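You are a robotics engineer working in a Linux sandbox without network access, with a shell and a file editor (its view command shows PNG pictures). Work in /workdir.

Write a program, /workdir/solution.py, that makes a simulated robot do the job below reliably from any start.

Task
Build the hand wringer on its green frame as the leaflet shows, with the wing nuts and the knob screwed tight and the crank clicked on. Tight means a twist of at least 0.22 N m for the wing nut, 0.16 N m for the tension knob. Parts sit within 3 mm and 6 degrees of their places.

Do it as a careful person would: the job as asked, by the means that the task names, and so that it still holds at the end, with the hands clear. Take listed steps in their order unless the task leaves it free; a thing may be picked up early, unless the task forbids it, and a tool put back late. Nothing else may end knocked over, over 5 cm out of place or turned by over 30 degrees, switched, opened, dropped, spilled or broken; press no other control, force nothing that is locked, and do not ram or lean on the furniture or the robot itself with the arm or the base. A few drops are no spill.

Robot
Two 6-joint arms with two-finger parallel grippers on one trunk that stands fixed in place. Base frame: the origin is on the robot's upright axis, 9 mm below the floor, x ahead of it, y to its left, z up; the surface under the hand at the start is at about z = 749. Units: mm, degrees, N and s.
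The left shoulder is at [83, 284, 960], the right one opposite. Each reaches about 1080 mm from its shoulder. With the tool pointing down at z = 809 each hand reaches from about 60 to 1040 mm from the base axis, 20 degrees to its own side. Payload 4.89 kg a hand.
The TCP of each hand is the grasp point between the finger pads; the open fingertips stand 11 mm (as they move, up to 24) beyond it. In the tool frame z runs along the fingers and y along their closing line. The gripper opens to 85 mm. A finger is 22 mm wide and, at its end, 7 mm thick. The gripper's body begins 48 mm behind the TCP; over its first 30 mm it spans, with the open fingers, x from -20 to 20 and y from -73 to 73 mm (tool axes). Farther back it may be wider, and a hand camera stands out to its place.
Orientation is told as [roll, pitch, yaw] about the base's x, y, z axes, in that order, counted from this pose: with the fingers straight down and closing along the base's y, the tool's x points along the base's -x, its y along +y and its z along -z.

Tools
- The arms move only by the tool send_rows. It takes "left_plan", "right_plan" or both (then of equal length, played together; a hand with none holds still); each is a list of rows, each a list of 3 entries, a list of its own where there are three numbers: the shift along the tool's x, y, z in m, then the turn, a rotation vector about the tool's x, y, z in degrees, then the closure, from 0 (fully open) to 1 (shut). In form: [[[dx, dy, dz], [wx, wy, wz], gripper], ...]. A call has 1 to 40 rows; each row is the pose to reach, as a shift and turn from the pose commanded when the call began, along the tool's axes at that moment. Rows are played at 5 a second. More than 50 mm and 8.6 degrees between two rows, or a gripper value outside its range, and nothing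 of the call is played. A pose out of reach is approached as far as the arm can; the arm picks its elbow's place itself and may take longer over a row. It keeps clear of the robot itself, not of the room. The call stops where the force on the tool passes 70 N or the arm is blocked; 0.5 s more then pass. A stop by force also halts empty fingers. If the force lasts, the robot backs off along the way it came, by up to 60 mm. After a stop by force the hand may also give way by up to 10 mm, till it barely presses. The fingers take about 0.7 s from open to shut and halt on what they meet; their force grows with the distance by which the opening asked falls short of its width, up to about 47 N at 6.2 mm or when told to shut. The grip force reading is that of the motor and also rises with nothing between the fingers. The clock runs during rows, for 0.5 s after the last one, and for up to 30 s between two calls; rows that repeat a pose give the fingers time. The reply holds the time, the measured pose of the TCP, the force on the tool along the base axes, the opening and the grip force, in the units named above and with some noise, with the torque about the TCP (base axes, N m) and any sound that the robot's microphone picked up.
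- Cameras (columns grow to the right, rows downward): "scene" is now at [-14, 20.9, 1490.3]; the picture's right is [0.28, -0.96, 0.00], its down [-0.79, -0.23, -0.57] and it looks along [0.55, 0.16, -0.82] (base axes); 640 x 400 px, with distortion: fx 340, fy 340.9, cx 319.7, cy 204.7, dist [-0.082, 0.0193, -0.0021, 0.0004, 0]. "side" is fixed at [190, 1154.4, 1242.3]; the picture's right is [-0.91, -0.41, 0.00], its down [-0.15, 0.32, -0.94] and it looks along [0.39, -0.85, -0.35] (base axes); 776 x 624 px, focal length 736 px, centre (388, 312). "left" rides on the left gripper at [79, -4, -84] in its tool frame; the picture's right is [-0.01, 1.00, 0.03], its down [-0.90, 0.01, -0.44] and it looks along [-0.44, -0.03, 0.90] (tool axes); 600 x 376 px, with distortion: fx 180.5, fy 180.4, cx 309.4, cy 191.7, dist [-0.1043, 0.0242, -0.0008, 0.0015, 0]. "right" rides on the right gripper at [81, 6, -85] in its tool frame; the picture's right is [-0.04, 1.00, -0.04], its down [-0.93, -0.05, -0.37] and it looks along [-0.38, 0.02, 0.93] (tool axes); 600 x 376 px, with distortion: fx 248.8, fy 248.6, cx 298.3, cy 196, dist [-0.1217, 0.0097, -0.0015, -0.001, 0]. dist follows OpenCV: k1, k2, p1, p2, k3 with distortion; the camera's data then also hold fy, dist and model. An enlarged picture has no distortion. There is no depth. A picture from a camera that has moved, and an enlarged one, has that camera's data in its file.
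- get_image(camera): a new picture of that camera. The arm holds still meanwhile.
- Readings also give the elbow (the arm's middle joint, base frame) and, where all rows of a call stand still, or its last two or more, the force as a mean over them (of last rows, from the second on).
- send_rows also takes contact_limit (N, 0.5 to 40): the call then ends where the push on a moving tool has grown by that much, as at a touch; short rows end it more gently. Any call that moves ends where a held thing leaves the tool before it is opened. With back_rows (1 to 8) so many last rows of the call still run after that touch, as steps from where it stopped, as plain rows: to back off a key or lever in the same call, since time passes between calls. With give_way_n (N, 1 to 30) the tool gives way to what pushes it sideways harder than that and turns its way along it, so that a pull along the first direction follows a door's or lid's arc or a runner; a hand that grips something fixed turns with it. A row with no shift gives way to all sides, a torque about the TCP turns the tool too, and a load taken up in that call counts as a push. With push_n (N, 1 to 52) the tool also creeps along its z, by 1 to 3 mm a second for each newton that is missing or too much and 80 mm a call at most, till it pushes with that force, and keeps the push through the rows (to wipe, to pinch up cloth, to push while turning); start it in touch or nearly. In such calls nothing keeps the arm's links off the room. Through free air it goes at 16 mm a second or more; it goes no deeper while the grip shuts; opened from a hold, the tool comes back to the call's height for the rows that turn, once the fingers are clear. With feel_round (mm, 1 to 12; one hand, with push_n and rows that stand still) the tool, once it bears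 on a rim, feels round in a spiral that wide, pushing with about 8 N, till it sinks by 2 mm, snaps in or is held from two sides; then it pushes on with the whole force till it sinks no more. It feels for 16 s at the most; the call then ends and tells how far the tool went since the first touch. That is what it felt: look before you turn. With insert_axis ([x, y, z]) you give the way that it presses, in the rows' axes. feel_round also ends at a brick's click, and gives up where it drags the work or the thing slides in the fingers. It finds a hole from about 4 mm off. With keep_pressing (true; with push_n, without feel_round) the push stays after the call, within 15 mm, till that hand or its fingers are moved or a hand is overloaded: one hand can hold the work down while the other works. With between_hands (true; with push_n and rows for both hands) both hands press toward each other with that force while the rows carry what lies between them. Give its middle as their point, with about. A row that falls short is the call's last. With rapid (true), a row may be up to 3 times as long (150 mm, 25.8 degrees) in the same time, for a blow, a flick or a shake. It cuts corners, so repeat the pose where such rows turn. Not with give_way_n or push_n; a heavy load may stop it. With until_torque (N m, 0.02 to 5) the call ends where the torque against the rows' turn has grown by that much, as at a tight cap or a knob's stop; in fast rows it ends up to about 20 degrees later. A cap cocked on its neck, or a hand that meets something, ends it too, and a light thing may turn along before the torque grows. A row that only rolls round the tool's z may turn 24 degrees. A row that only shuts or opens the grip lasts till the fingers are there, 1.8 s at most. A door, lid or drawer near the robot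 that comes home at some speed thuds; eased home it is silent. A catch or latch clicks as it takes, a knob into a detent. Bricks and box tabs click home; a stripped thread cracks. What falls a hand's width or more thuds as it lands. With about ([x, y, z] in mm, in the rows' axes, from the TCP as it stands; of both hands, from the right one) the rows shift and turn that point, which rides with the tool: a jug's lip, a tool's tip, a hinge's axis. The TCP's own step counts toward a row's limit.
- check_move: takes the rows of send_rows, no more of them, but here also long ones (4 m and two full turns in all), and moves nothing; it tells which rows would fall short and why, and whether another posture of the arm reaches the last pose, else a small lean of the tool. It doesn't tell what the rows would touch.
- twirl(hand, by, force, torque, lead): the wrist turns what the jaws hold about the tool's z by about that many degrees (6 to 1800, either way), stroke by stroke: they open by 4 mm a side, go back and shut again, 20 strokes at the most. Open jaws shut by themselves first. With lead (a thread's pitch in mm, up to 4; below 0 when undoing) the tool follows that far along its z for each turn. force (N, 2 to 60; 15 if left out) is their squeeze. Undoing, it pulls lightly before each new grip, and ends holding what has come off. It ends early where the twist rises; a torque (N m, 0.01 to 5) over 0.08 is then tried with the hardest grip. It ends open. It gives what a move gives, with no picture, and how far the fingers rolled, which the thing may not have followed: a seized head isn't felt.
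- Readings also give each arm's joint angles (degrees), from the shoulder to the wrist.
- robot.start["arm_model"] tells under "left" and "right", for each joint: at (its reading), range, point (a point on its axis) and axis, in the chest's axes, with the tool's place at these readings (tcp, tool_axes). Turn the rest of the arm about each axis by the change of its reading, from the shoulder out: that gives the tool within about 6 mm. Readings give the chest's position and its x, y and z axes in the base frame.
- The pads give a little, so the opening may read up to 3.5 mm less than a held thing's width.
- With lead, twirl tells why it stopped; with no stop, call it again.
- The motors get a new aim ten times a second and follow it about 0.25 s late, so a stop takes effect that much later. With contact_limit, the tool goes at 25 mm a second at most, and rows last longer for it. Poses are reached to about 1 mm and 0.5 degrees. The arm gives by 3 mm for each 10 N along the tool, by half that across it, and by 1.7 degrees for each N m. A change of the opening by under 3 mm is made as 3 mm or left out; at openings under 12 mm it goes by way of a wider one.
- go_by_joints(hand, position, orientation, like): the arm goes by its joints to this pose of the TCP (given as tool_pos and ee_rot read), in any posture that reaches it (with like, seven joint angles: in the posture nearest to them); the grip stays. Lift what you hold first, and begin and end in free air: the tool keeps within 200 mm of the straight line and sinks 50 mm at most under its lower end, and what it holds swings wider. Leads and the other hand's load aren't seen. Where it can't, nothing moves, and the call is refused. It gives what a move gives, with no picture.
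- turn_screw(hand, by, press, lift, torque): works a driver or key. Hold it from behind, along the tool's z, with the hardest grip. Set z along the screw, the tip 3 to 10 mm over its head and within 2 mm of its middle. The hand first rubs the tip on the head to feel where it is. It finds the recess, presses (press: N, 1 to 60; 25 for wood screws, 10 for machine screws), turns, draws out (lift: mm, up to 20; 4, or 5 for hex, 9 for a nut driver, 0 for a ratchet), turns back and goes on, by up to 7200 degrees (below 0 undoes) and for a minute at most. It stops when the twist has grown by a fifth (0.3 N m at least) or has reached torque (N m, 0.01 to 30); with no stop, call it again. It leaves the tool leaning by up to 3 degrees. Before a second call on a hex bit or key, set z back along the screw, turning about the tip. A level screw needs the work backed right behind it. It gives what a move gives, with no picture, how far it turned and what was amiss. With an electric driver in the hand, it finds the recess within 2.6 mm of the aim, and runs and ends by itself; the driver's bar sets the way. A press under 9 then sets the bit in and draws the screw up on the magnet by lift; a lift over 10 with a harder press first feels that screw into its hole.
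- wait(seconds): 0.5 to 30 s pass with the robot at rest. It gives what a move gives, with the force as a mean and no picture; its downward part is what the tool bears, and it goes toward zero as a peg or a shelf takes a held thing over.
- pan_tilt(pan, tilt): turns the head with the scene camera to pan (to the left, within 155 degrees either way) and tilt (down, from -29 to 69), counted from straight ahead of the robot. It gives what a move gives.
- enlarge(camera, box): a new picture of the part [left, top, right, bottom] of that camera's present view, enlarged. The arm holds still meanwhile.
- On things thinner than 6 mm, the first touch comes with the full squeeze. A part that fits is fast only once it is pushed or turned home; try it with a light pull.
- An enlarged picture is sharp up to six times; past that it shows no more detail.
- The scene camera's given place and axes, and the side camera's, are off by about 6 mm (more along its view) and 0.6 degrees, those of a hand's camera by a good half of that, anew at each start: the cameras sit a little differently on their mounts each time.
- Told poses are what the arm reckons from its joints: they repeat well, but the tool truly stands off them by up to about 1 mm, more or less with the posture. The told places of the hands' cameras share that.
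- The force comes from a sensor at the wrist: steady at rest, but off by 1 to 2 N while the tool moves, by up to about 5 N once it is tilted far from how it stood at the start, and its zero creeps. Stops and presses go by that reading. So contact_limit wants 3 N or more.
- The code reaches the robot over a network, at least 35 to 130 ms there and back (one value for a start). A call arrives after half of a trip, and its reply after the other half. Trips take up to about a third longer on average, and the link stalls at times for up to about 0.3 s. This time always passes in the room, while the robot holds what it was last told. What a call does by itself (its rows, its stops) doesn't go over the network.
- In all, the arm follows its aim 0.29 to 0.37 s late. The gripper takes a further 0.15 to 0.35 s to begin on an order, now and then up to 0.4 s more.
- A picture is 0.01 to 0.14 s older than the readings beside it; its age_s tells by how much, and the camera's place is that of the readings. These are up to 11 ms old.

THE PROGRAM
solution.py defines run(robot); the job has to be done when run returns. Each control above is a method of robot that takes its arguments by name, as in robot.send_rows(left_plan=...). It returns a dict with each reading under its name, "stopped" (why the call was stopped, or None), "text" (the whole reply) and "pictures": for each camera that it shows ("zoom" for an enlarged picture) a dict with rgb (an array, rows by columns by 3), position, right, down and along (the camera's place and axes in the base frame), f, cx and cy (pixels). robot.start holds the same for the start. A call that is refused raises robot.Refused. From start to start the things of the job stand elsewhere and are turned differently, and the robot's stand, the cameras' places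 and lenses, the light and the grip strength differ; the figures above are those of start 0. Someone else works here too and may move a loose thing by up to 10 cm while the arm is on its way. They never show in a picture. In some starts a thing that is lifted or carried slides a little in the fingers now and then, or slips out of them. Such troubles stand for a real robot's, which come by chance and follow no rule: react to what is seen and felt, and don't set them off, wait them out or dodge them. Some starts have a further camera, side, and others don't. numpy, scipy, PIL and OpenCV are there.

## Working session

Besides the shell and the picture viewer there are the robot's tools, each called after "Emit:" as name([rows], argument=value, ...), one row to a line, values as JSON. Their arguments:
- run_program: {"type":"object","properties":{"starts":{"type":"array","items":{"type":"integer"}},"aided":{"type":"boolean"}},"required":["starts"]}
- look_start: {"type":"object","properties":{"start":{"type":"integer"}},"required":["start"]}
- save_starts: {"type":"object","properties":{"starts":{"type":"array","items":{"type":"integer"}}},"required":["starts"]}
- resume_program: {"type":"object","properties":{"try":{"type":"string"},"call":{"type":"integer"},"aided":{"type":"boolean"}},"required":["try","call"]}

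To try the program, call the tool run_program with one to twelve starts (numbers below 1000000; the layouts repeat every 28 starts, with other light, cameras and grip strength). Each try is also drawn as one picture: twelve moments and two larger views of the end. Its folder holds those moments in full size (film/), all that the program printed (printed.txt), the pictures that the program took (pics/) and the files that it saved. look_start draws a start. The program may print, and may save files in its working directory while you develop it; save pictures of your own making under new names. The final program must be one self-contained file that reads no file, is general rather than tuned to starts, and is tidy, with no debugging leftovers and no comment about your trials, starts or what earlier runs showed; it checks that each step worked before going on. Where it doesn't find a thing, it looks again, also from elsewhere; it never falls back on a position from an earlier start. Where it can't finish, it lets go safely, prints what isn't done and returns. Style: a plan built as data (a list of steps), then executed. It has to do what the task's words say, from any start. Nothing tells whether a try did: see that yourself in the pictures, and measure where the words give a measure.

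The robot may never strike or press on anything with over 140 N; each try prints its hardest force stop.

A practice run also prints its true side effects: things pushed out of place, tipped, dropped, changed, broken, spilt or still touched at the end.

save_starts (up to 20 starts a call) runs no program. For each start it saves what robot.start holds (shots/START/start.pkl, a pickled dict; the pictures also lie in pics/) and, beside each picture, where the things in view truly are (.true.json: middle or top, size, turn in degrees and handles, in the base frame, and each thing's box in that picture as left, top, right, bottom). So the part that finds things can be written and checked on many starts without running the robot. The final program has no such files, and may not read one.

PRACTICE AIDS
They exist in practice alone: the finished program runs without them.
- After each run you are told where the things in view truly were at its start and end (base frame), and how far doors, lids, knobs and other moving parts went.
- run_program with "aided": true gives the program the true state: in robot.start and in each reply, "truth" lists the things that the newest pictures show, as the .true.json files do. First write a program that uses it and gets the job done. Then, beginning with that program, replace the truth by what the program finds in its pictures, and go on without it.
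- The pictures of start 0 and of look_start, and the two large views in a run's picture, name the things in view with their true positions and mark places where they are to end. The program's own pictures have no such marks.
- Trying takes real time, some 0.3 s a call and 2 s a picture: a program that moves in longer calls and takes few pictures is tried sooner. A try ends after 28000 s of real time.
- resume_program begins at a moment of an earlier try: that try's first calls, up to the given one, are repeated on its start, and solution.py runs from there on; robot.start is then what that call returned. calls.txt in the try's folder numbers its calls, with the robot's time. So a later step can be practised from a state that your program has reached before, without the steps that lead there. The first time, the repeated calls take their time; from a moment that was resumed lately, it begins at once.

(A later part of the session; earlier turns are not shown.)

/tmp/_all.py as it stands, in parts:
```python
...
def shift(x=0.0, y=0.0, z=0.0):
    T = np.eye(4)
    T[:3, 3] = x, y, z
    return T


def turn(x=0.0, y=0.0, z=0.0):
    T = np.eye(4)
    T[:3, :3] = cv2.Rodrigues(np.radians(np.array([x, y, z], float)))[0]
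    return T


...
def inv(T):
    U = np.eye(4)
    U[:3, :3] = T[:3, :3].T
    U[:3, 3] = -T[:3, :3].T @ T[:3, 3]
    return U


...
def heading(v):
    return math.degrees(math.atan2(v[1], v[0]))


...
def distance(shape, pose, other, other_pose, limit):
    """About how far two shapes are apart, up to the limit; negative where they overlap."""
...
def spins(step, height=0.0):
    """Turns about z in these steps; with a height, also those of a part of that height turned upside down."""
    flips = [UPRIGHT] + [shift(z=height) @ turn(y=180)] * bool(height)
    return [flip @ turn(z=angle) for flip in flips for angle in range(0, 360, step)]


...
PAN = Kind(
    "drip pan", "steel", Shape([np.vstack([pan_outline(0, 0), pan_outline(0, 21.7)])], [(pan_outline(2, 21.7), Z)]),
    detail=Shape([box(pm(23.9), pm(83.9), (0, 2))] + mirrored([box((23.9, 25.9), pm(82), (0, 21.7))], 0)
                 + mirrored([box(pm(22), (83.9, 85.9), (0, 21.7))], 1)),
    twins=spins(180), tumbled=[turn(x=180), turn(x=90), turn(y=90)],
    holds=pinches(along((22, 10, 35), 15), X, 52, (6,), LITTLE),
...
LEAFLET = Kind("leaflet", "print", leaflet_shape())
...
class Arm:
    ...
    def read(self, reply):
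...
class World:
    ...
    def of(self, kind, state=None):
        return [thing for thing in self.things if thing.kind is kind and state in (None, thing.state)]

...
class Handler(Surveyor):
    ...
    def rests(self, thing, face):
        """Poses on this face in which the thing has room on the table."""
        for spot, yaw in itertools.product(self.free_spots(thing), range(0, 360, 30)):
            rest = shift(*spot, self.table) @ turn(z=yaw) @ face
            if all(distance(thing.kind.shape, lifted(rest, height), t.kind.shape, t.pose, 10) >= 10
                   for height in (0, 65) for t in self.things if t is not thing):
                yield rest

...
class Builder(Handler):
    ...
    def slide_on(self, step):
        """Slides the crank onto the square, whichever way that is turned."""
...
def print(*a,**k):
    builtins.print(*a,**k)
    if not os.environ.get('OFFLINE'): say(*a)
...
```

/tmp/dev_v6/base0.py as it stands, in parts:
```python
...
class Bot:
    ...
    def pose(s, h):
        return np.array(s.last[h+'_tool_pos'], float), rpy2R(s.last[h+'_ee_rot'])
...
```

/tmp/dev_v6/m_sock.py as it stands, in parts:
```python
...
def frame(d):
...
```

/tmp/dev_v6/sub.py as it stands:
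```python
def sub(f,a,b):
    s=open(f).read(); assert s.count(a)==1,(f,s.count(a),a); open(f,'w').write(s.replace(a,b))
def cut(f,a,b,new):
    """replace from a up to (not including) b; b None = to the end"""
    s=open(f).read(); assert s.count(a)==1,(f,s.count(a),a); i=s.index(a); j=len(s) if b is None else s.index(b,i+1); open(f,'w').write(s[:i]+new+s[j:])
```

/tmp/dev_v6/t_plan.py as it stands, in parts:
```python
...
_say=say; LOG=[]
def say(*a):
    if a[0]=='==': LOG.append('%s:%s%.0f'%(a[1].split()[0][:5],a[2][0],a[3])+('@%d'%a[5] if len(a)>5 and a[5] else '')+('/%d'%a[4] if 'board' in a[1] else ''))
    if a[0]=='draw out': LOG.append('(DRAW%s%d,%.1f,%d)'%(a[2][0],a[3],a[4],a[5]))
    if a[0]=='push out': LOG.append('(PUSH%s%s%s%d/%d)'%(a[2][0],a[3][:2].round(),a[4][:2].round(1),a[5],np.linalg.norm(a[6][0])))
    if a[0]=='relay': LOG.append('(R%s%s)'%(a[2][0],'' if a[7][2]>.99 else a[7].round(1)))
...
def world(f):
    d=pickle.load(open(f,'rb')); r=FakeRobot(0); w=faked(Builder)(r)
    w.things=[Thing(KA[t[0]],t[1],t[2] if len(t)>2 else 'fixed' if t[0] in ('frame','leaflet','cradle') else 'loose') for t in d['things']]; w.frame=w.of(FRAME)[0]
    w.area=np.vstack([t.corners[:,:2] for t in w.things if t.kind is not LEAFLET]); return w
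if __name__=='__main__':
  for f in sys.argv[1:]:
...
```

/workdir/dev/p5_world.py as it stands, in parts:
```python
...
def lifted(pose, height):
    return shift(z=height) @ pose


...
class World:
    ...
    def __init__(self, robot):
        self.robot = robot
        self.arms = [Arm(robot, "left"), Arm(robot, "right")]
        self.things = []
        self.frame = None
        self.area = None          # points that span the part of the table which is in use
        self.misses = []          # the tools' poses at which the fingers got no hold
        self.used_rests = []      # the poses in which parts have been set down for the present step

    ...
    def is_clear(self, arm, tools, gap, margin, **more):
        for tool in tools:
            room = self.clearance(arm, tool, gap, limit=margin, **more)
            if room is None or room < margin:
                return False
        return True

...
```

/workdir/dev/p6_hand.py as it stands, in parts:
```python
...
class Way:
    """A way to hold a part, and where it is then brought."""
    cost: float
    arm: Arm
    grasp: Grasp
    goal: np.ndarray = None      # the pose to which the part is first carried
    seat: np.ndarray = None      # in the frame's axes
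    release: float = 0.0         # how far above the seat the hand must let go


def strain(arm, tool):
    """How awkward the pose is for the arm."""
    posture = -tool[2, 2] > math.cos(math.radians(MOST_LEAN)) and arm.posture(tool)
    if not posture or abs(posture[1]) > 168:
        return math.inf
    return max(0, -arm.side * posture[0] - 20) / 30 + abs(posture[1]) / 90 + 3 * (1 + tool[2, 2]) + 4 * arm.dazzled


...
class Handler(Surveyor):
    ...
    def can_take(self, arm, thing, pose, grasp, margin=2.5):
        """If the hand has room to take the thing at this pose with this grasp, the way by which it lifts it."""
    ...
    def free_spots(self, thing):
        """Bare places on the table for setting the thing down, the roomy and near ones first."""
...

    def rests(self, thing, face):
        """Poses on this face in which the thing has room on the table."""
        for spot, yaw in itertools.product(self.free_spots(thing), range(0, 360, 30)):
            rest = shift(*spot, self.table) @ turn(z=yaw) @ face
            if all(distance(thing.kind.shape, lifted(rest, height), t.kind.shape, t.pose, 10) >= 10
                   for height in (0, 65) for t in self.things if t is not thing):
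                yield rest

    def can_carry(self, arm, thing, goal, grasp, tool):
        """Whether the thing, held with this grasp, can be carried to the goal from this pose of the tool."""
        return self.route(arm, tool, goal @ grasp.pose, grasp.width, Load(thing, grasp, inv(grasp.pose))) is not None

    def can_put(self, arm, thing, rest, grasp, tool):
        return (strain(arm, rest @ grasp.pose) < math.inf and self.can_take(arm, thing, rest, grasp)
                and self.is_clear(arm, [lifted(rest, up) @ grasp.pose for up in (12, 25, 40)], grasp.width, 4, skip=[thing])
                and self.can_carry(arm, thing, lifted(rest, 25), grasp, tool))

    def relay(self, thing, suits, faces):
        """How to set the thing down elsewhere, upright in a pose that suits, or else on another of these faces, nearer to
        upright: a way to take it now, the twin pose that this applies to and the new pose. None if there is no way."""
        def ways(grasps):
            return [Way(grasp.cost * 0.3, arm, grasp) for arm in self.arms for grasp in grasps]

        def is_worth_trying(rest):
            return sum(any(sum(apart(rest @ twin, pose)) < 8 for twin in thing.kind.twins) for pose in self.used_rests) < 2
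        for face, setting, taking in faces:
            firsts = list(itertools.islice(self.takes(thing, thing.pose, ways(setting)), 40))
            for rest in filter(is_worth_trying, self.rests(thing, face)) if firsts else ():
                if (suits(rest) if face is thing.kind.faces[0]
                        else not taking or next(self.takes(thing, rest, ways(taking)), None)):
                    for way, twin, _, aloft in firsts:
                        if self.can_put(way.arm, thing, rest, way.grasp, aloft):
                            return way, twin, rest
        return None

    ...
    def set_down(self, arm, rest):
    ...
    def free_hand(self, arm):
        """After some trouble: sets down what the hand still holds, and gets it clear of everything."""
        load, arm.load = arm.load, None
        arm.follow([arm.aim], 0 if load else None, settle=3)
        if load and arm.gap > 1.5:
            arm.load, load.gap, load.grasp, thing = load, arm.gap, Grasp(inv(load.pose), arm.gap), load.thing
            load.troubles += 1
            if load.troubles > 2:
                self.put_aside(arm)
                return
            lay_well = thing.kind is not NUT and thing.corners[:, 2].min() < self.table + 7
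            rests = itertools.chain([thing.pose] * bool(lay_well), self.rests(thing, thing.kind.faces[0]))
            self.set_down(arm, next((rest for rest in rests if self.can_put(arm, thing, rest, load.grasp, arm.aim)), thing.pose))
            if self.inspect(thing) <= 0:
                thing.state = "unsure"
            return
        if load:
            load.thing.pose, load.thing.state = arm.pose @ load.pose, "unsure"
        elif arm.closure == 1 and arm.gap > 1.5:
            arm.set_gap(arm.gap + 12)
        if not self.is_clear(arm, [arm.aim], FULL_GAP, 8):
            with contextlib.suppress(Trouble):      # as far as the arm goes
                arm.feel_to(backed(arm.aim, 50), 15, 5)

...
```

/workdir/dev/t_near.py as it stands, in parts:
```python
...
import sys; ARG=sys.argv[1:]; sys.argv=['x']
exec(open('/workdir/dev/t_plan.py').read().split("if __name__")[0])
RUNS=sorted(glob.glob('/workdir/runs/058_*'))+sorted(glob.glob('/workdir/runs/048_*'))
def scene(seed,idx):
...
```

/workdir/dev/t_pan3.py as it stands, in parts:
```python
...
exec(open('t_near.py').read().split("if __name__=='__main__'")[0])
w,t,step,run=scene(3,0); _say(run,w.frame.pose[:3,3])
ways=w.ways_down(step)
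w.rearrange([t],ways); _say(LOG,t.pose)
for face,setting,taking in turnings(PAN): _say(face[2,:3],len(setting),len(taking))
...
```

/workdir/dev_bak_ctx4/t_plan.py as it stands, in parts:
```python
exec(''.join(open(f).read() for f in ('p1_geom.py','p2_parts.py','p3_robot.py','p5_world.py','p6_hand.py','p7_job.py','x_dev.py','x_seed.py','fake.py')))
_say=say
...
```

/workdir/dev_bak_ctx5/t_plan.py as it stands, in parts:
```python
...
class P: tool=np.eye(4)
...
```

```bash
cd /workdir/dev; grep -n -B12 -A14 "self.area = " p5b_survey.py; cat > t_c5.py <<'E'
import sys; sys.argv=['x','0','0']
exec(open('t_near.py').read().split("if __name__=='__main__'")[0])
w,t,step,run=scene(5,17); P=inv(w.frame.pose)@t.pose; _say(run,P[:3,3],heading(P[:3,0]),(inv(w.frame.pose)@w.of(LEAFLET)[0].pose)[:3,3])
for n in ('relay','draw_out','push_out','in_the_way','way_out'):
    def wrapf(f,n=n):
        def g(*a):
            t0=time.process_time(); r=f(*a); print(n,round(time.process_time()-t0,1),bool(r),LOG[-1:],flush=True); return r
        return g
    setattr(w,n,wrapf(getattr(w,n)))
w.slide_on(step); print(LOG)
E
timeout 240 python3 t_c5.py 2>&1 | tail -32 | cut -c1-150
```

```text
180-        self.find_frame()
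181-        views = [view for arm in self.arms for view in self.view_frame(arm)]
182-        self.calibrate(views)
183-        shots = [(picture, arm) for picture, arm, _ in views if not arm.dazzled] + self.scan_table()
184-        if any(arm.dazzled for arm in self.arms):
185-            shots += self.scan_from_head()
186-        self.place_leaflet(shots)
187-        self.take_stock(shots)
188-        if self.missing():
189-            self.take_stock(self.scan_table(1))
190-        if self.missing():
191-            self.take_stock(self.scan_from_head())
192:        self.area = np.vstack([thing.corners[:, :2] for thing in self.things if thing.kind is not LEAFLET])
193-        say("survey", [k.name for k in self.missing()])
194-
195-    def share_shown(self, eye, thing, but):
196-        """How much of the thing is not hidden from the eye by the others."""
197-        points = apply(thing.pose, thing.kind.shape.skin[::len(thing.kind.shape.skin) // 60 + 1])
198-        shown = np.ones(len(points), bool)
199-        for shape, pose in self.screens(None, but=but):
200-            shown &= ~shape.hides(apply(inv(pose), eye), apply(inv(pose), points))
201-        return shown.mean()
202-
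203-    def round_trip(self, thing, count, but):
204-        """Takes a hand to so many places round the thing from which it shows well, and yields the arm at each."""
205-        choices, rays, last = [], [], None
206-        for arm, length in itertools.product(self.arms, thing.kind.shape.radius + np.array((190, 280, 380))):
```

```bash
cd /workdir/dev; sed -i 's/^w.slide_on(step)/import faulthandler; faulthandler.dump_traceback_later(25,repeat=True); print(P[:3,3],heading(P[:3,0]),run,flush=True)\nw.slide_on(step)/' t_c5.py; timeout 60 python3 t_c5.py 2>&1 | grep -v "numpy\|scipy" | awk '{print $NF, $(NF-2)}' | tr '\n' ';' | cut -c1-1200; timeout 8 python3 t_c5.py 2>&1 | head -3
```

```text
2.06] 185.6;/workdir/runs/048_start273 ];(0:00:25)! Timeout (0:00:25)!;first): recent;posture 767;straight_route 1275;route 1295;can_carry 1807;can_put 1812;relay 1828;g 7;rearrange 2080;fetch 2110;slide_on 2462;<module> 11;(0:00:25)! Timeout (0:00:25)!;first): recent;six_of 45;between 684;sweep 1258;straight_route 1274;route 1295;can_carry 1807;can_put 1812;relay 1828;g 7;rearrange 2080;fetch 2110;slide_on 2462;<module> 11;
/workdir/runs/048_start273 [64.75 33.36 13.  ] 87.55 [ 185.6  -334.77    2.06]
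[64.75 33.36 13.  ] 87.5503404167355 /workdir/runs/048_start273
```

```bash
cd /workdir/dev; grep -n "can_put" *.py | grep -v "^t_\|^x_"; PYTHONPATH=. python3 - <<'E'
from sub import *
sub('p6_hand.py','''    def can_put(self, arm, thing, rest, grasp, tool):
        return (strain(arm, rest @ grasp.pose) < math.inf and self.can_take(arm, thing, rest, grasp)
                and self.is_clear(arm, [lifted(rest, up) @ grasp.pose for up in (12, 25, 40)], grasp.width, 4, skip=[thing])
                and self.can_carry(arm, thing, lifted(rest, 25), grasp, tool))
''','''    def can_put(self, arm, thing, rest, grasp):
        return (strain(arm, rest @ grasp.pose) < math.inf and self.can_take(arm, thing, rest, grasp)
                and self.is_clear(arm, [lifted(rest, up) @ grasp.pose for up in (12, 25, 40)], grasp.width, 4, skip=[thing]))
''')
sub('p6_hand.py','''                        if self.can_put(way.arm, thing, rest, way.grasp, aloft):
                            return way, twin, rest
''','''                        if way.dead_ends < 10 and self.can_put(way.arm, thing, rest, way.grasp):
                            if self.can_carry(way.arm, thing, lifted(rest, 25), way.grasp, aloft):
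                                if way.dead_ends: print("dead ends", way.dead_ends, flush=True)      # dev
                                return way, twin, rest
                            way.dead_ends += 1
''')
sub('p6_hand.py','''    release: float = 0.0         # how far above the seat the hand must let go
''','''    release: float = 0.0         # how far above the seat the hand must let go
    dead_ends: int = 0           # to how many places it has found no route
''')
sub('p6_hand.py','''            self.set_down(arm, next((rest for rest in rests if self.can_put(arm, thing, rest, load.grasp, arm.aim)), thing.pose))
''','''            self.set_down(arm, next((rest for rest in rests if self.can_put(arm, thing, rest, load.grasp)
                                     and self.can_carry(arm, thing, lifted(rest, 25), load.grasp, arm.aim)), thing.pose))
''')
sub('p6_hand.py','''        for spot, yaw in itertools.product(self.free_spots(thing), range(0, 360, 30)):
            rest = shift(*spot, self.table) @ turn(z=yaw) @ face
''','''        places = [shift(*spot, self.table) @ spin for spot in self.free_spots(thing) for spin in spins(30)]
        for rest in (place @ face for place in places + self.first_places):
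''')
sub('p5_world.py','''        self.misses = [] ''','''        self.first_places = []    # where the parts lay at first, either way round
        self.misses = [] ''')
sub('p5b_survey.py','''        say("survey", [k.name''','''        self.first_places = [shift(*thing.pose[:2, 3], self.table) @ turn(z=heading(thing.pose[:3, 0])) @ spin
                             for thing in self.things if thing.movable for spin in spins(180)]
        say("survey", [k.name''')
sub('t_plan.py','''if t.kind is not LEAFLET]); return w''','''if t.kind is not LEAFLET])
    w.first_places=[shift(*t.pose[:2,3],w.table)@turn(z=heading(t.pose[:3,0]))@s for t in w.things if t.movable for s in spins(180)]; return w''')
E
(timeout 500 python3 t_c5.py > /tmp/c5.txt 2>&1 &); timeout 300 python3 t_near.py 3 1 0 2>&1 | cut -c1-300; timeout 200 python3 t_near.py 4 10 0 2>&1 | cut -c1-200; cut -c1-150 /tmp/c5.txt | tail -24
```

```text
p6_hand.py:200:    def can_put(self, arm, thing, rest, grasp, tool):
p6_hand.py:219:                        if self.can_put(way.arm, thing, rest, way.grasp, aloft):
p6_hand.py:516:            self.set_down(arm, next((rest for rest in rests if self.can_put(arm, thing, rest, load.grasp, arm.aim)), thing.pose))
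0 3 drip  [-119.   50.] -1 [-1.  0.  0.] 24 (Rl[0. 1. 0.]) (Rl[0. 1. 0.]) (Rl[0. 1. 0.]) (Rl[0. 1. 0.]) (Rl[0. 1. 0.]) (Rr[0. 1. 0.]) (Rr[0. 1. 0.]) (Rl[0. 1. 0.]) (Rl[0. 1. 0.]) (Rl[0. 1. 0.]) (Rl[0. 1. 0.]) (Rl[0. 1. 0.]) (Rl[0. 1. 0.]) (Rl[0. 1. 0.]) (Rl[0. 1. 0.]) FAIL the drip pan does not com 
0 4 drip  [121.   2.] 2 [0. 1. 0.] 48 (Rl) drip:l0 3
0 5 drip  [-134.  -11.] 4 [-1.  0.  0.] 32 (Rl[0. 1. 0.]) (Rr) drip:l0 4
0 6 drip  [146.  57.] 162 [-1.  0.  0.] 43 (Rl[-1.  0.  0.]) (Rl[0. 1. 0.]) (Rl) drip:l0 6
0 7 drip  [114.   6.] 96 [0. 1. 0.] 40 (Rl[0. 1. 0.]) (Rl) drip:l0 3
0 8 drip  [111. -10.] -4 [ 0.  0. -1.] 35 (Rl[ 0.  0. -1.]) (Rl[0. 1. 0.]) (Rr) drip:l0 9
0 9 drip  [145.  41.] -61 [0. 0. 1.] 15 drip:l0 3
0 10 drip  [122. -31.] -2 [0. 0. 1.] 49 drip:l0 1
0 11 drip  [-106.   60.] -5 [0. 0. 1.] 28 drip:l0 4
0 12 drip  [-149.   10.] 10 [0. 1. 0.] 48 (Rr) drip:l0 3
0 13 drip  [-127.   62.] 1 [-1.  0.  0.] 32 (Rl[-1.  0.  0.]) (Rl[0. 1. 0.]) (Rl[0. 1. 0.]) (Rl[0. 1. 0.]) (Rl[0. 1. 0.]) (Rl[0. 1. 0.]) (Rl[0. 1. 0.]) (Rl[0. 1. 0.]) (Rl[0. 1. 0.]) (Rl[0. 1. 0.]) (Rl
  File "/tmp/_all.py", line 183 in distance
  File "/tmp/_all.py", line 1233 in clearance
  File "/tmp/_all.py", line 1243 in is_clear
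  File "/tmp/_all.py", line 1281 in straight_route
  File "/tmp/_all.py", line 1295 in route
  File "/tmp/_all.py", line 1811 in can_carry
  File "/tmp/_all.py", line 1832 in relay
  File "/workdir/dev/t_c5.py", line 7 in g
  File "/tmp/_all.py", line 2086 in rearrange
  File "/tmp/_all.py", line 2116 in fetch
  File "/tmp/_all.py", line 2469 in slide_on
  File "/workdir/dev/t_c5.py", line 11 in <module>
Timeout (0:00:25)!
Thread 0x00007f58e92b5780 (most recent call first):
  File "/tmp/_all.py", line 686 in between
  File "/tmp/_all.py", line 1278 in straight_route
  File "/tmp/_all.py", line 1295 in route
  File "/tmp/_all.py", line 1811 in can_carry
  File "/tmp/_all.py", line 1832 in relay
  File "/workdir/dev/t_c5.py", line 7 in g
  File "/tmp/_all.py", line 2086 in rearrange
  File "/tmp/_all.py", line 2116 in fetch
  File "/tmp/_all.py", line 2469 in slide_on
  File "/workdir/dev/t_c5.py", line 11 in <module>
```

```bash
cd /workdir/dev; timeout 300 python3 t_pan3.py 2>&1 | cut -c1-300 | tail -3; sed 's/scene(3,0)/scene(13,0)/; s/^w.rearrange(\[t\],ways);/w.rearrange([t],ways); w.rearrange([t],ways);/' t_pan3.py > /tmp/t_pan13.py; timeout 200 python3 /tmp/t_pan13.py | cut -c1-300 | sed -n '1p;11,$p'; sleep 60; grep -v "File\|Thread\|Timeout" /tmp/c5.txt | cut -c1-150; grep -c Timeout /tmp/c5.txt
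```

```text
0 [[647.0, 54.0], [627.0, 194.0], [707.0, 374.0], [607.0, -226.0], [567.0, -166.0], [747.0, -386.0]]
suit 0
Counter()
/workdir/runs/048_start283 [581.66 161.31 736.53]
0 [[465.0, 166.0], [585.0, -14.0], [565.0, 366.0], [425.0, -94.0], [465.0, 306.0], [545.0, 426.0], [725.0, 346.0], [645.0, -14.0], [425.0, -154.0]]
suit 0
Counter()
/workdir/runs/048_start273 [64.75 33.36 13.  ] 87.55 [ 185.6  -334.77    2.06]
[64.75 33.36 13.  ] 87.5503404167355 /workdir/runs/048_start273
  <invalid frame>
relay 100.1 False []
in_the_way 0.0 False []
way_out 0.5 True []
draw_out 1.6 True ['(DRAWl62,9.7,38)']
['(DRAWl62,9.7,38)', 'crank:l0']
4
```

```bash
cd /workdir/dev; cat > /tmp/t_fp.py <<'E'
import sys; sys.argv=['x']
exec(open('/workdir/dev/t_plan.py').read().split("if __name__")[0])
by={}
for r in sorted(glob.glob('/workdir/runs/0[345]*_start*/state_cal.pkl')): by[int(r.split('start')[1].split('/')[0])%28]=r
for k,r in sorted(by.items()):
    w=world(r); t=w.of(PAN)[0]; fp=w.first_places; w.first_places=[]
    n=len(list(w.rests(t,PAN.faces[0]))); w.first_places=fp
    print(k,n,len(list(w.rests(t,PAN.faces[0])))-n,[min((round(float(distance(PAN.shape,lifted(t.pose,h),o.kind.shape,o.pose,40))),o.kind.name[:6]) for o in w.things if o is not t) for h in (0,25,65)],end=' | ')
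E
python3 /tmp/t_fp.py
```

```text
0 40 0 [(19, 'pale b'), (19, 'pale b'), (4, 'frame')] | 1 0 0 [(17, 'top br'), (17, 'top br'), (-10, 'frame')] | 2 10 0 [(8, 'frame'), (17, 'frame'), (-9, 'frame')] | 3 0 0 [(5, 'frame'), (14, 'frame'), (-11, 'frame')] | 4 12 0 [(24, 'gear g'), (24, 'gear g'), (7, 'frame')] | 5 6 0 [(34, 'frame'), (26, 'frame'), (4, 'frame')] | 6 0 0 [(1, 'frame'), (11, 'frame'), (-10, 'frame')] | 7 6 2 [(16, 'wing n'), (17, 'feed b'), (17, 'frame')] | 8 10 0 [(15, 'frame'), (16, 'frame'), (-11, 'frame')] | 9 16 0 [(16, 'frame'), (16, 'frame'), (-10, 'frame')] | 10 18 0 [(26, 'gear g'), (26, 'frame'), (5, 'frame')] | 11 8 0 [(16, 'dark b'), (16, 'dark b'), (3, 'frame')] | 12 14 2 [(27, 'top br'), (27, 'frame'), (11, 'frame')] | 13 4 0 [(32, 'frame'), (27, 'frame'), (-7, 'frame')] | 14 4 0 [(17, 'frame'), (18, 'frame'), (-9, 'frame')] | 15 16 0 [(31, 'frame'), (27, 'frame'), (0, 'frame')] | 16 28 2 [(21, 'top br'), (21, 'top br'), (15, 'frame')] | 17 2 0 [(9, 'pale b'), (9, 'pale b'), (15, 'frame')] | 18 52 2 [(25, 'top br'), (25, 'top br'), (13, 'frame')] | 19 6 0 [(16, 'crank'), (17, 'crank'), (5, 'frame')] | 20 0 2 [(15, 'top br'), (15, 'top br'), (40, 'coil s')] | 21 8 2 [(15, 'gear g'), (15, 'gear g'), (15, 'gear g')] | 22 11 2 [(22, 'top br'), (22, 'top br'), (36, 'frame')] | 23 6 2 [(25, 'coil s'), (25, 'coil s'), (32, 'frame')] | 24 8 0 [(31, 'top br'), (26, 'frame'), (7, 'frame')] | 25 2 0 [(12, 'frame'), (16, 'frame'), (-10, 'frame')] | 26 4 2 [(16, 'top br'), (16, 'top br'), (24, 'frame')] | 27 17 0 [(16, 'wing n'), (17, 'wing n'), (-2, 'frame')] | 
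```

```bash
cd /workdir/dev; cp /tmp/dev_v6/p5b_survey.py /tmp/dev_v6/t_plan.py .; PYTHONPATH=. python3 - <<'E'
from sub import *
sub('p5_world.py','''        self.first_places = []    # where the parts lay at first, either way round
''','')
s=open('p6_hand.py').read()
i=s.index('    def rests(self'); j=s.index('    def can_carry(')
s=s[:i]+'''    def rests(self, thing, face):
        """Poses on this face in which the thing has room on the table; where these are few, tighter ones as well."""
        def has_room(rest, gap):
            return all(distance(thing.kind.shape, lifted(rest, height), t.kind.shape, t.pose, gap) >= gap
                       for height in (0, 65) for t in self.things if t is not thing)
        spots, count = [shift(*spot, self.table) for spot in self.free_spots(thing)], 0
        for rest in (spot @ spin @ face for spot in spots for spin in spins(30)):
            if has_room(rest, 10):
                count += 1
                yield rest
        finer = (spot @ shift(*aside) @ spin @ face
                 for aside in itertools.product((0, -14, 14), repeat=2) for spot in spots for spin in spins(9))
        yield from itertools.islice((rest for rest in finer if has_room(rest, 6)), max(0, 60 - count))

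'''+s[j:]
open('p6_hand.py','w').write(s)
E
cat > /tmp/t_fp.py <<'E'
import sys; sys.argv=['x']
exec(open('/workdir/dev/t_plan.py').read().split("if __name__")[0])
by={}
for r in sorted(glob.glob('/workdir/runs/0[345]*_start*/state_cal.pkl')): by[int(r.split('start')[1].split('/')[0])%28]=r
for k,r in sorted(by.items()):
    w=world(r); t=w.of(PAN)[0]; t0=time.process_time()
    print(k,len(list(w.rests(t,PAN.faces[0]))),round(time.process_time()-t0,1),end=' | ')
E
(python3 /tmp/t_fp.py > /tmp/fp.txt &); for s in 3 13; do timeout 200 python3 t_near.py $s 1 0 2>&1 | cut -c1-300; done; sleep 15; cat /tmp/fp.txt
```

```text
0 3 drip  [-119.   50.] -1 [-1.  0.  0.] 24 (Rl[0. 1. 0.]) (Rr) drip:r0 3
0 13 drip  [-127.   62.] 1 [-1.  0.  0.] 32 (Rl[-1.  0.  0.]) (Rl[0. 1. 0.]) (Rl) drip:l1 5
0 60 0.1 | 1 60 0.5 | 2 60 0.2 | 3 60 0.4 | 4 60 0.1 | 5 60 0.2 | 6 60 0.3 | 7 60 0.2 | 8 60 0.1 | 9 60 0.1 | 10 60 0.2 | 11 60 0.2 | 12 60 0.2 | 13 60 0.2 | 14 60 0.3 | 15 60 0.2 | 16 60 0.2 | 17 60 0.5 | 18 60 0.1 | 19 60 0.2 | 20 60 0.5 | 21 60 0.2 | 22 60 0.2 | 23 60 0.2 | 24 60 0.2 | 25 60 0.2 | 26 60 0.3 | 27 60 0.2 | 
```

```bash
cd /workdir/dev; python3 strip.py; awk 'length>130' ../solution.py; cp ../solution.py ../final_v7.py; export OMP_NUM_THREADS=1 OPENBLAS_NUM_THREADS=1; python3 -u t_wall2.py 0 > /tmp/w0.txt 2>&1 & python3 -u t_wall2.py 1 > /tmp/w1.txt 2>&1; wait; cat /tmp/w0.txt /tmp/w1.txt | sed 's/wall [0-9.]* [-0-9.]* //' | cut -c1-150
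```

```text
unknown set()
unused set() set()
2569 lines; over 140: []
0 [('board', 255), ('crank', 255)] 0 []
2 [('block', 350), ('nut', 280)] 0 []
4 [('block', 350), ('board', 255)] 2 []
6 [('block', 350), ('board', 255)] 1 []
8 [('nut', 287), ('spring', 259)] 3 []
10 [('nut', 261), ('board', 255)] 1 []
12 [('block', 321), ('board', 255)] 2 []
14 [('knob', 228), ('board', 225)] 4 []
16 [('block', 350), ('nut', 280)] 5 []
18 [('bar', 268), ('board', 266)] 1 []
20 [('board', 236), ('crank', 236)] 4 []
22 [('roller', 245), ('board', 239)] 2 []
24 [('board', 258), ('crank', 258)] 1 []
26 [('block', 350), ('nut', 280)] 2 []
1 [('board', 239), ('crank', 239)] 1 []
3 [('block', 348), ('board', 250)] 2 []
5 [('nut', 280), ('block', 259)] 3 []
7 [('board', 246), ('crank', 246)] 3 []
9 [('board', 222), ('crank', 222)] 4 []
11 [('block', 348), ('nut', 280)] 4 []
13 [('block', 350), ('board', 251)] 2 []
15 [('block', 320), ('nut', 270)] 0 []
17 [('block', 350), ('nut', 330)] 1 []
19 [('block', 350), ('nut', 280)] 0 []
21 [('nut', 312), ('board', 255)] 3 []
23 [('block', 348), ('board', 260)] 4 []
25 [('crank', 251), ('board', 251)] 1 []
27 [('block', 344), ('board', 263)] 5 []
```

Emit:
run_program(starts=[386,393,396,397,398,399,400,401,402,403,404,405])

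```text
start 386: the program ran to its end; ended at 1654 s after 640 calls; force stops 0; side effects: none; picture: runs/067_start386/film.png
truly, at the start (base frame, mm): drip pan middle [634.0, 165.0, 760.0], turned -81.0 degrees; pale bearing block middle [637.0, -68.0, 761.0], turned 30.0 degrees; dark bearing block middle [640.0, 367.0, 766.0], turned 107.0 degrees; coil spring middle [589.0, -95.0, 763.0], turned 60.0 degrees; feed board middle [842.0, -123.0, 755.0], turned 13.0 degrees; pale bearing block middle [606.0, -350.0, 761.0], turned -27.0 degrees; dark bearing block middle [707.0, 145.0, 766.0], turned 99.0 degrees; coil spring middle [679.0, -299.0, 763.0], turned -75.0 degrees; feed board middle [858.0, -273.0, 755.0], turned 60.0 degrees; grey roller middle [856.0, 552.0, 780.0], turned 127.0 degrees; white roller middle [800.0, 610.0, 780.0], turned 127.0 degrees; pressure bar middle [803.0, 382.0, 755.0], turned 4.0 degrees; top bridge middle [542.0, 248.0, 759.0], turned -86.0 degrees; gear guard middle [549.0, 437.0, 803.0], turned 120.0 degrees; wing nut middle [667.0, 290.0, 758.0], turned 162.0 degrees; wing nut middle [720.0, 60.0, 758.0], turned -130.0 degrees
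truly, at the end (base frame, mm): drip pan middle [783.0, 196.0, 768.0], turned 95.0 degrees; pale bearing block middle [771.0, 301.0, 819.0], turned 96.0 degrees; dark bearing block middle [771.0, 301.0, 894.0], turned 96.0 degrees; coil spring middle [770.0, 301.0, 914.0], turned 111.0 degrees; feed board middle [721.0, 190.0, 835.0], turned 96.0 degrees; pale bearing block middle [791.0, 92.0, 819.0], turned -84.0 degrees; dark bearing block middle [791.0, 92.0, 894.0], turned 96.0 degrees; coil spring middle [791.0, 91.0, 914.0], turned -56.0 degrees; feed board middle [841.0, 202.0, 835.0], turned 96.0 degrees; grey roller middle [782.0, 194.0, 831.0], turned 6.0 degrees; white roller middle [781.0, 204.0, 877.0], turned 6.0 degrees; pressure bar middle [781.0, 195.0, 934.0], turned 96.0 degrees; top bridge middle [782.0, 195.0, 957.0], turned -85.0 degrees; gear guard middle [769.0, 328.0, 853.0], turned -84.0 degrees; wing nut middle [745.0, 298.0, 970.0], turned -60.0 degrees; wing nut middle [817.0, 94.0, 970.0], turned 90.0 degrees
The wringer is built.

start 393: the program ran to its end; ended at 1469 s after 584 calls; force stops 0; side effects: none; picture: runs/067_start393/film.png
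truly, at the start (base frame, mm): drip pan middle [634.0, 144.0, 743.0], turned -75.0 degrees; pale bearing block middle [495.0, 325.0, 743.0], turned 81.0 degrees; dark bearing block middle [671.0, -85.0, 749.0], turned 41.0 degrees; coil spring middle [869.0, 153.0, 746.0], turned -150.0 degrees; feed board middle [821.0, -130.0, 738.0], turned 66.0 degrees; pale bearing block middle [675.0, -416.0, 743.0], turned -54.0 degrees; dark bearing block middle [571.0, -90.0, 749.0], turned -167.0 degrees; coil spring middle [637.0, -520.0, 746.0], turned 110.0 degrees; feed board middle [714.0, 288.0, 738.0], turned -176.0 degrees; grey roller middle [652.0, 429.0, 763.0], turned 125.0 degrees; white roller middle [598.0, 489.0, 763.0], turned 125.0 degrees; pressure bar middle [786.0, -313.0, 738.0], turned -176.0 degrees; top bridge middle [558.0, 79.0, 742.0], turned -80.0 degrees; gear guard middle [497.0, 259.0, 786.0], turned -31.0 degrees; wing nut middle [786.0, -446.0, 741.0], turned -117.0 degrees; wing nut middle [528.0, -237.0, 741.0], turned 77.0 degrees
truly, at the end (base frame, mm): drip pan middle [748.0, 58.0, 751.0], turned -83.0 degrees; pale bearing block middle [759.0, -45.0, 801.0], turned 97.0 degrees; dark bearing block middle [759.0, -45.0, 877.0], turned -83.0 degrees; coil spring middle [735.0, 164.0, 897.0], turned -113.0 degrees; feed board middle [808.0, 66.0, 818.0], turned -83.0 degrees; pale bearing block middle [735.0, 163.0, 801.0], turned -83.0 degrees; dark bearing block middle [735.0, 163.0, 877.0], turned -83.0 degrees; coil spring middle [759.0, -45.0, 897.0], turned 148.0 degrees; feed board middle [687.0, 51.0, 818.0], turned 97.0 degrees; grey roller middle [749.0, 57.0, 814.0], turned 7.0 degrees; white roller middle [748.0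, 66.0, 859.0], turned 7.0 degrees; pressure bar middle [749.0, 58.0, 917.0], turned -83.0 degrees; top bridge middle [748.0, 59.0, 940.0], turned -83.0 degrees; gear guard middle [732.0, 191.0, 836.0], turned -83.0 degrees; wing nut middle [786.0, -43.0, 953.0], turned -168.0 degrees; wing nut middle [710.0, 160.0, 953.0], turned 163.0 degrees
Fitting the crank: the fingers did not close on the crank.
The wringer is built.

start 396: the program ran to its end; ended at 1507 s after 591 calls; force stops 0; side effects: none; picture: runs/067_start396/film.png
truly, at the start (base frame, mm): drip pan middle [448.0, 164.0, 758.0], turned -106.0 degrees; pale bearing block middle [355.0, 509.0, 758.0], turned -123.0 degrees; dark bearing block middle [376.0, -91.0, 764.0], turned 20.0 degrees; coil spring middle [340.0, 2.0, 761.0], turned 130.0 degrees; feed board middle [517.0, -215.0, 753.0], turned 165.0 degrees; pale bearing block middle [683.0, 93.0, 758.0], turned 149.0 degrees; dark bearing block middle [744.0, 283.0, 764.0], turned 68.0 degrees; coil spring middle [648.0, -42.0, 761.0], turned -151.0 degrees; feed board middle [479.0, -347.0, 753.0], turned 164.0 degrees; grey roller middle [608.0, 635.0, 777.0], turned -94.0 degrees; white roller middle [613.0, 554.0, 777.0], turned -94.0 degrees; pressure bar middle [591.0, 431.0, 753.0], turned 15.0 degrees; top bridge middle [342.0, 156.0, 757.0], turned -91.0 degrees; gear guard middle [433.0, 316.0, 801.0], turned -23.0 degrees; wing nut middle [487.0, -2.0, 756.0], turned -151.0 degrees; wing nut middle [493.0, 59.0, 756.0], turned -31.0 degrees
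truly, at the end (base frame, mm): drip pan middle [582.0, 169.0, 766.0], turned 89.0 degrees; pale bearing block middle [583.0, 275.0, 816.0], turned -91.0 degrees; dark bearing block middle [579.0, 65.0, 891.0], turned 89.0 degrees; coil spring middle [583.0, 276.0, 911.0], turned 176.0 degrees; feed board middle [642.0, 168.0, 833.0], turned 89.0 degrees; pale bearing block middle [579.0, 65.0, 816.0], turned -91.0 degrees; dark bearing block middle [583.0, 275.0, 891.0], turned 89.0 degrees; coil spring middle [579.0, 65.0, 911.0], turned 178.0 degrees; feed board middle [520.0, 171.0, 833.0], turned -91.0 degrees; grey roller middle [580.0, 168.0, 828.0], turned -1.0 degrees; white roller middle [581.0, 178.0, 874.0], turned -1.0 degrees; pressure bar middle [582.0, 170.0, 931.0], turned -91.0 degrees; top bridge middle [581.0, 170.0, 955.0], turned -91.0 degrees; gear guard middle [584.0, 303.0, 851.0], turned -91.0 degrees; wing nut middle [605.0, 64.0, 968.0], turned 85.0 degrees; wing nut middle [557.0, 275.0, 968.0], turned 112.0 degrees
The wringer is built.

start 397: the program ran to its end; ended at 1781 s after 765 calls; force stops 0; side effects: none; picture: runs/067_start397/film.png
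truly, at the start (base frame, mm): drip pan middle [466.0, 215.0, 757.0], turned 92.0 degrees; pale bearing block middle [315.0, -352.0, 757.0], turned -33.0 degrees; dark bearing block middle [381.0, -20.0, 763.0], turned -30.0 degrees; coil spring middle [384.0, -139.0, 760.0], turned 46.0 degrees; feed board middle [565.0, -168.0, 752.0], turned 6.0 degrees; pale bearing block middle [669.0, 55.0, 757.0], turned -14.0 degrees; dark bearing block middle [556.0, 347.0, 763.0], turned -16.0 degrees; coil spring middle [449.0, 70.0, 760.0], turned -21.0 degrees; feed board middle [719.0, 362.0, 752.0], turned 146.0 degrees; grey roller middle [456.0, 583.0, 777.0], turned -91.0 degrees; white roller middle [472.0, 504.0, 777.0], turned -91.0 degrees; pressure bar middle [497.0, -313.0, 752.0], turned 172.0 degrees; top bridge middle [356.0, 155.0, 756.0], turned -94.0 degrees; gear guard middle [361.0, 357.0, 800.0], turned 159.0 degrees; wing nut middle [413.0, -107.0, 755.0], turned -170.0 degrees; wing nut middle [309.0, -79.0, 755.0], turned 6.0 degrees
truly, at the end (base frame, mm): drip pan middle [574.0, 137.0, 765.0], turned -94.0 degrees; pale bearing block middle [564.0, 32.0, 815.0], turned 86.0 degrees; dark bearing block middle [564.0, 32.0, 891.0], turned -94.0 degrees; coil spring middle [565.0, 33.0, 911.0], turned 29.0 degrees; feed board middle [634.0, 132.0, 832.0], turned 86.0 degrees; pale bearing block middle [581.0, 242.0, 815.0], turned 86.0 degrees; dark bearing block middle [581.0, 242.0, 891.0], turned 86.0 degrees; coil spring middle [582.0, 242.0, 911.0], turned 4.0 degrees; feed board middle [514.0, 142.0, 832.0], turned 85.0 degrees; grey roller middle [574.0, 135.0, 828.0], turned -4.0 degrees; white roller middle [574.0, 145.0, 873.0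], turned -4.0 degrees; pressure bar middle [573.0, 137.0, 931.0], turned -94.0 degrees; top bridge middle [573.0, 136.0, 954.0], turned -94.0 degrees; gear guard middle [584.0, 269.0, 850.0], turned -95.0 degrees; wing nut middle [555.0, 243.0, 967.0], turned -67.0 degrees; wing nut middle [591.0, 30.0, 967.0], turned 81.0 degrees
Fitting the drip pan: the drip pan slipped from the fingers.
Fitting the gear guard: the gear guard does not go in as it is held.
Fitting the tension knob: the tension knob slipped from the fingers.
The wringer is built.

start 398: the program ran to its end; ended at 1367 s after 582 calls; force stops 0; side effects: none; picture: runs/067_start398/film.png
truly, at the start (base frame, mm): drip pan middle [477.0, 152.0, 756.0], turned 106.0 degrees; pale bearing block middle [366.0, 74.0, 756.0], turned 138.0 degrees; dark bearing block middle [633.0, 23.0, 762.0], turned 115.0 degrees; coil spring middle [315.0, 549.0, 759.0], turned 44.0 degrees; feed board middle [483.0, -82.0, 751.0], turned 4.0 degrees; pale bearing block middle [449.0, 340.0, 756.0], turned 7.0 degrees; dark bearing block middle [413.0, 29.0, 762.0], turned 153.0 degrees; coil spring middle [663.0, -26.0, 759.0], turned 43.0 degrees; feed board middle [531.0, 448.0, 751.0], turned -17.0 degrees; grey roller middle [518.0, 581.0, 775.0], turned 111.0 degrees; white roller middle [480.0, 652.0, 775.0], turned 111.0 degrees; pressure bar middle [621.0, -225.0, 751.0], turned 59.0 degrees; top bridge middle [329.0, 250.0, 755.0], turned -93.0 degrees; gear guard middle [346.0, 417.0, 799.0], turned -141.0 degrees; wing nut middle [444.0, -233.0, 754.0], turned -19.0 degrees; wing nut middle [325.0, -31.0, 754.0], turned 39.0 degrees
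truly, at the end (base frame, mm): drip pan middle [552.0, 225.0, 764.0], turned 95.0 degrees; pale bearing block middle [541.0, 330.0, 814.0], turned 96.0 degrees; dark bearing block middle [562.0, 121.0, 890.0], turned 96.0 degrees; coil spring middle [542.0, 330.0, 909.0], turned 5.0 degrees; feed board middle [613.0, 231.0, 831.0], turned -84.0 degrees; pale bearing block middle [562.0, 121.0, 814.0], turned 96.0 degrees; dark bearing block middle [541.0, 330.0, 890.0], turned -84.0 degrees; coil spring middle [562.0, 121.0, 909.0], turned 18.0 degrees; feed board middle [492.0, 219.0, 831.0], turned -84.0 degrees; grey roller middle [553.0, 224.0, 826.0], turned 6.0 degrees; white roller middle [552.0, 234.0, 872.0], turned 6.0 degrees; pressure bar middle [553.0, 226.0, 929.0], turned 96.0 degrees; top bridge middle [552.0, 225.0, 953.0], turned 95.0 degrees; gear guard middle [539.0, 358.0, 849.0], turned -84.0 degrees; wing nut middle [588.0, 123.0, 966.0], turned 88.0 degrees; wing nut middle [516.0, 327.0, 966.0], turned 118.0 degrees
Fitting the wing nut: the wing nut has to be taken in another way.
The wringer is built.

start 399: the program ran to its end; ended at 1787 s after 689 calls; force stops 0; side effects: none; picture: runs/067_start399/film.png
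truly, at the start (base frame, mm): drip pan middle [608.0, 129.0, 755.0], turned -94.0 degrees; pale bearing block middle [791.0, -33.0, 756.0], turned 98.0 degrees; dark bearing block middle [519.0, 475.0, 761.0], turned -43.0 degrees; coil spring middle [653.0, 243.0, 758.0], turned -65.0 degrees; feed board middle [738.0, 345.0, 750.0], turned -167.0 degrees; pale bearing block middle [506.0, -105.0, 756.0], turned -171.0 degrees; dark bearing block middle [741.0, -40.0, 761.0], turned -162.0 degrees; coil spring middle [617.0, 3.0, 758.0], turned 33.0 degrees; feed board middle [530.0, 196.0, 750.0], turned -87.0 degrees; grey roller middle [742.0, 471.0, 775.0], turned 68.0 degrees; white roller middle [762.0, 549.0, 775.0], turned 68.0 degrees; pressure bar middle [707.0, -206.0, 750.0], turned 168.0 degrees; top bridge middle [689.0, -333.0, 754.0], turned -12.0 degrees; gear guard middle [527.0, 379.0, 798.0], turned 111.0 degrees; wing nut middle [669.0, 131.0, 753.0], turned 47.0 degrees; wing nut middle [463.0, -333.0, 753.0], turned -149.0 degrees
truly, at the end (base frame, mm): drip pan middle [735.0, 119.0, 763.0], turned 86.0 degrees; pale bearing block middle [726.0, 15.0, 814.0], turned 86.0 degrees; dark bearing block middle [727.0, 15.0, 889.0], turned -94.0 degrees; coil spring middle [726.0, 16.0, 909.0], turned -53.0 degrees; feed board middle [675.0, 124.0, 830.0], turned 86.0 degrees; pale bearing block middle [742.0, 225.0, 814.0], turned -94.0 degrees; dark bearing block middle [742.0, 225.0, 889.0], turned 86.0 degrees; coil spring middle [742.0, 225.0, 909.0], turned 30.0 degrees; feed board middle [795.0, 115.0, 830.0], turned 86.0 degrees; grey roller middle [733.0, 118.0, 826.0], turned -4.0 degrees; white roller middle [736.0, 128.0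, 872.0], turned -4.0 degrees; pressure bar middle [734.0, 120.0, 929.0], turned 86.0 degrees; top bridge middle [735.0, 120.0, 952.0], turned 86.0 degrees; gear guard middle [744.0, 252.0, 848.0], turned -94.0 degrees; wing nut middle [752.0, 13.0, 965.0], turned -96.0 degrees; wing nut middle [716.0, 226.0, 965.0], turned -8.0 degrees
Fitting the pressure bar: the pressure bar slipped from the fingers.
Fitting the crank: the crank slipped from the fingers.
The wringer is built.

start 400: the simulator could not run this start; take another

start 401: the simulator could not run this start; take another

start 402: the simulator could not run this start; take another

start 403: the program ran to its end; ended at 1630 s after 675 calls; force stops 0; side effects: none; picture: runs/067_start403/film.png
truly, at the start (base frame, mm): drip pan middle [479.0, 221.0, 756.0], turned 97.0 degrees; pale bearing block middle [479.0, -209.0, 756.0], turned -58.0 degrees; dark bearing block middle [495.0, 352.0, 762.0], turned 132.0 degrees; coil spring middle [685.0, 180.0, 759.0], turned -8.0 degrees; feed board middle [595.0, -114.0, 751.0], turned 7.0 degrees; pale bearing block middle [391.0, 77.0, 756.0], turned -42.0 degrees; dark bearing block middle [478.0, 34.0, 762.0], turned 115.0 degrees; coil spring middle [471.0, -307.0, 759.0], turned 14.0 degrees; feed board middle [619.0, -193.0, 751.0], turned 5.0 degrees; grey roller middle [559.0, 596.0, 776.0], turned 79.0 degrees; white roller middle [562.0, 677.0, 776.0], turned 78.0 degrees; pressure bar middle [623.0, 443.0, 751.0], turned -171.0 degrees; top bridge middle [364.0, 245.0, 755.0], turned -86.0 degrees; gear guard middle [448.0, 459.0, 799.0], turned -159.0 degrees; wing nut middle [357.0, 424.0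, 754.0], turned -106.0 degrees; wing nut middle [545.0, 188.0, 753.0], turned 115.0 degrees
truly, at the end (base frame, mm): drip pan middle [599.0, 227.0, 764.0], turned -88.0 degrees; pale bearing block middle [602.0, 123.0, 814.0], turned -88.0 degrees; dark bearing block middle [602.0, 123.0, 890.0], turned 92.0 degrees; coil spring middle [602.0, 123.0, 910.0], turned 130.0 degrees; feed board middle [659.0, 229.0, 831.0], turned -88.0 degrees; pale bearing block middle [594.0, 333.0, 814.0], turned -88.0 degrees; dark bearing block middle [594.0, 333.0, 890.0], turned 92.0 degrees; coil spring middle [594.0, 333.0, 910.0], turned 76.0 degrees; feed board middle [538.0, 226.0, 831.0], turned 92.0 degrees; grey roller middle [599.0, 226.0, 827.0], turned 2.0 degrees; white roller middle [599.0, 235.0, 872.0], turned 2.0 degrees; pressure bar middle [598.0, 228.0, 930.0], turned 93.0 degrees; top bridge middle [599.0, 228.0, 953.0], turned -88.0 degrees; gear guard middle [593.0, 360.0, 849.0], turned -88.0 degrees; wing nut middle [568.0, 331.0, 966.0], turned -63.0 degrees; wing nut middle [628.0, 123.0, 966.0], turned -92.0 degrees
Fitting the feed board: the fingers did not close on the feed board.
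The wringer is built.

start 404: the program ran to its end; ended at 2131 s after 932 calls; force stops 0; side effects: none; picture: runs/067_start404/film.png
truly, at the start (base frame, mm): drip pan middle [546.0, 256.0, 761.0], turned -85.0 degrees; pale bearing block middle [395.0, -232.0, 761.0], turned -93.0 degrees; dark bearing block middle [531.0, 409.0, 767.0], turned 47.0 degrees; coil spring middle [507.0, -243.0, 764.0], turned -73.0 degrees; feed board middle [671.0, -135.0, 756.0], turned 6.0 degrees; pale bearing block middle [450.0, 40.0, 761.0], turned 83.0 degrees; dark bearing block middle [596.0, 478.0, 767.0], turned 40.0 degrees; coil spring middle [516.0, 110.0, 764.0], turned -11.0 degrees; feed board middle [637.0, -272.0, 756.0], turned -41.0 degrees; grey roller middle [683.0, 605.0, 780.0], turned 80.0 degrees; white roller middle [687.0, 685.0, 780.0], turned 80.0 degrees; pressure bar middle [748.0, 483.0, 756.0], turned 173.0 degrees; top bridge middle [443.0, 220.0, 760.0], turned -93.0 degrees; gear guard middle [770.0, 405.0, 804.0], turned 51.0 degrees; wing nut middle [456.0, -12.0, 759.0], turned 133.0 degrees; wing nut middle [530.0, 69.0, 759.0], turned -24.0 degrees
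truly, at the end (base frame, mm): drip pan middle [666.0, 229.0, 769.0], turned 86.0 degrees; pale bearing block middle [658.0, 125.0, 819.0], turned -94.0 degrees; dark bearing block middle [672.0, 334.0, 894.0], turned 86.0 degrees; coil spring middle [672.0, 333.0, 914.0], turned -38.0 degrees; feed board middle [605.0, 233.0, 836.0], turned 86.0 degrees; pale bearing block middle [672.0, 334.0, 819.0], turned 86.0 degrees; dark bearing block middle [659.0, 124.0, 894.0], turned 87.0 degrees; coil spring middle [659.0, 125.0, 914.0], turned 89.0 degrees; feed board middle [725.0, 225.0, 836.0], turned -93.0 degrees; grey roller middle [664.0, 227.0, 831.0], turned -4.0 degrees; white roller middle [667.0, 237.0, 877.0], turned -4.0 degrees; pressure bar middle [666.0, 228.0, 934.0], turned 87.0 degrees; top bridge middle [665.0, 229.0, 958.0], turned -93.0 degrees; gear guard middle [674.0, 362.0, 854.0], turned -93.0 degrees; wing nut middle [685.0, 122.0, 971.0], turned 81.0 degrees; wing nut middle [646.0, 335.0, 971.0], turned 110.0 degrees
Fitting the pale bearing block: the pale bearing block slipped from the fingers.
Fitting the coil spring: the fingers did not close on the coil spring.
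Fitting the gear guard: the gear guard does not go in as it is held.
Fitting the crank: the crank does not go in as it is held.
The wringer is built.

start 405: the program ran to its end; ended at 1426 s after 594 calls; force stops 0; side effects: none; picture: runs/067_start405/film.png
truly, at the start (base frame, mm): drip pan middle [428.0, 300.0, 745.0], turned -81.0 degrees; pale bearing block middle [612.0, 77.0, 745.0], turned 177.0 degrees; dark bearing block middle [274.0, 592.0, 751.0], turned 155.0 degrees; coil spring middle [343.0, 13.0, 748.0], turned -123.0 degrees; feed board middle [565.0, -16.0, 740.0], turned -3.0 degrees; pale bearing block middle [415.0, 141.0, 745.0], turned -18.0 degrees; dark bearing block middle [349.0, 614.0, 751.0], turned -2.0 degrees; coil spring middle [299.0, 144.0, 748.0], turned 83.0 degrees; feed board middle [562.0, -99.0, 740.0], turned 6.0 degrees; grey roller middle [528.0, 669.0, 765.0], turned 96.0 degrees; white roller middle [507.0, 748.0, 765.0], turned 95.0 degrees; pressure bar middle [527.0, 596.0, 740.0], turned 0.0 degrees; top bridge middle [316.0, 330.0, 744.0], turned -90.0 degrees; gear guard middle [585.0, 494.0, 788.0], turned 169.0 degrees; wing nut middle [479.0, -203.0, 743.0], turned 79.0 degrees; wing nut middle [630.0, 148.0, 743.0], turned 65.0 degrees
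truly, at the end (base frame, mm): drip pan middle [532.0, 328.0, 753.0], turned 96.0 degrees; pale bearing block middle [519.0, 433.0, 803.0], turned -84.0 degrees; dark bearing block middle [542.0, 224.0, 879.0], turned 96.0 degrees; coil spring middle [542.0, 224.0, 899.0], turned -71.0 degrees; feed board middle [592.0, 335.0, 820.0], turned -84.0 degrees; pale bearing block middle [542.0, 224.0, 803.0], turned 96.0 degrees; dark bearing block middle [519.0, 433.0, 879.0], turned -84.0 degrees; coil spring middle [519.0, 433.0, 899.0], turned 105.0 degrees; feed board middle [471.0, 321.0, 820.0], turned -84.0 degrees; grey roller middle [532.0, 327.0, 816.0], turned 6.0 degrees; white roller middle [531.0, 336.0, 861.0], turned 6.0 degrees; pressure bar middle [532.0, 328.0, 919.0], turned -84.0 degrees; top bridge middle [531.0, 328.0, 942.0], turned 96.0 degrees; gear guard middle [517.0, 460.0, 838.0], turned -84.0 degrees; wing nut middle [494.0, 430.0, 955.0], turned -161.0 degrees; wing nut middle [568.0, 226.0, 955.0], turned -88.0 degrees
The wringer is built.
```

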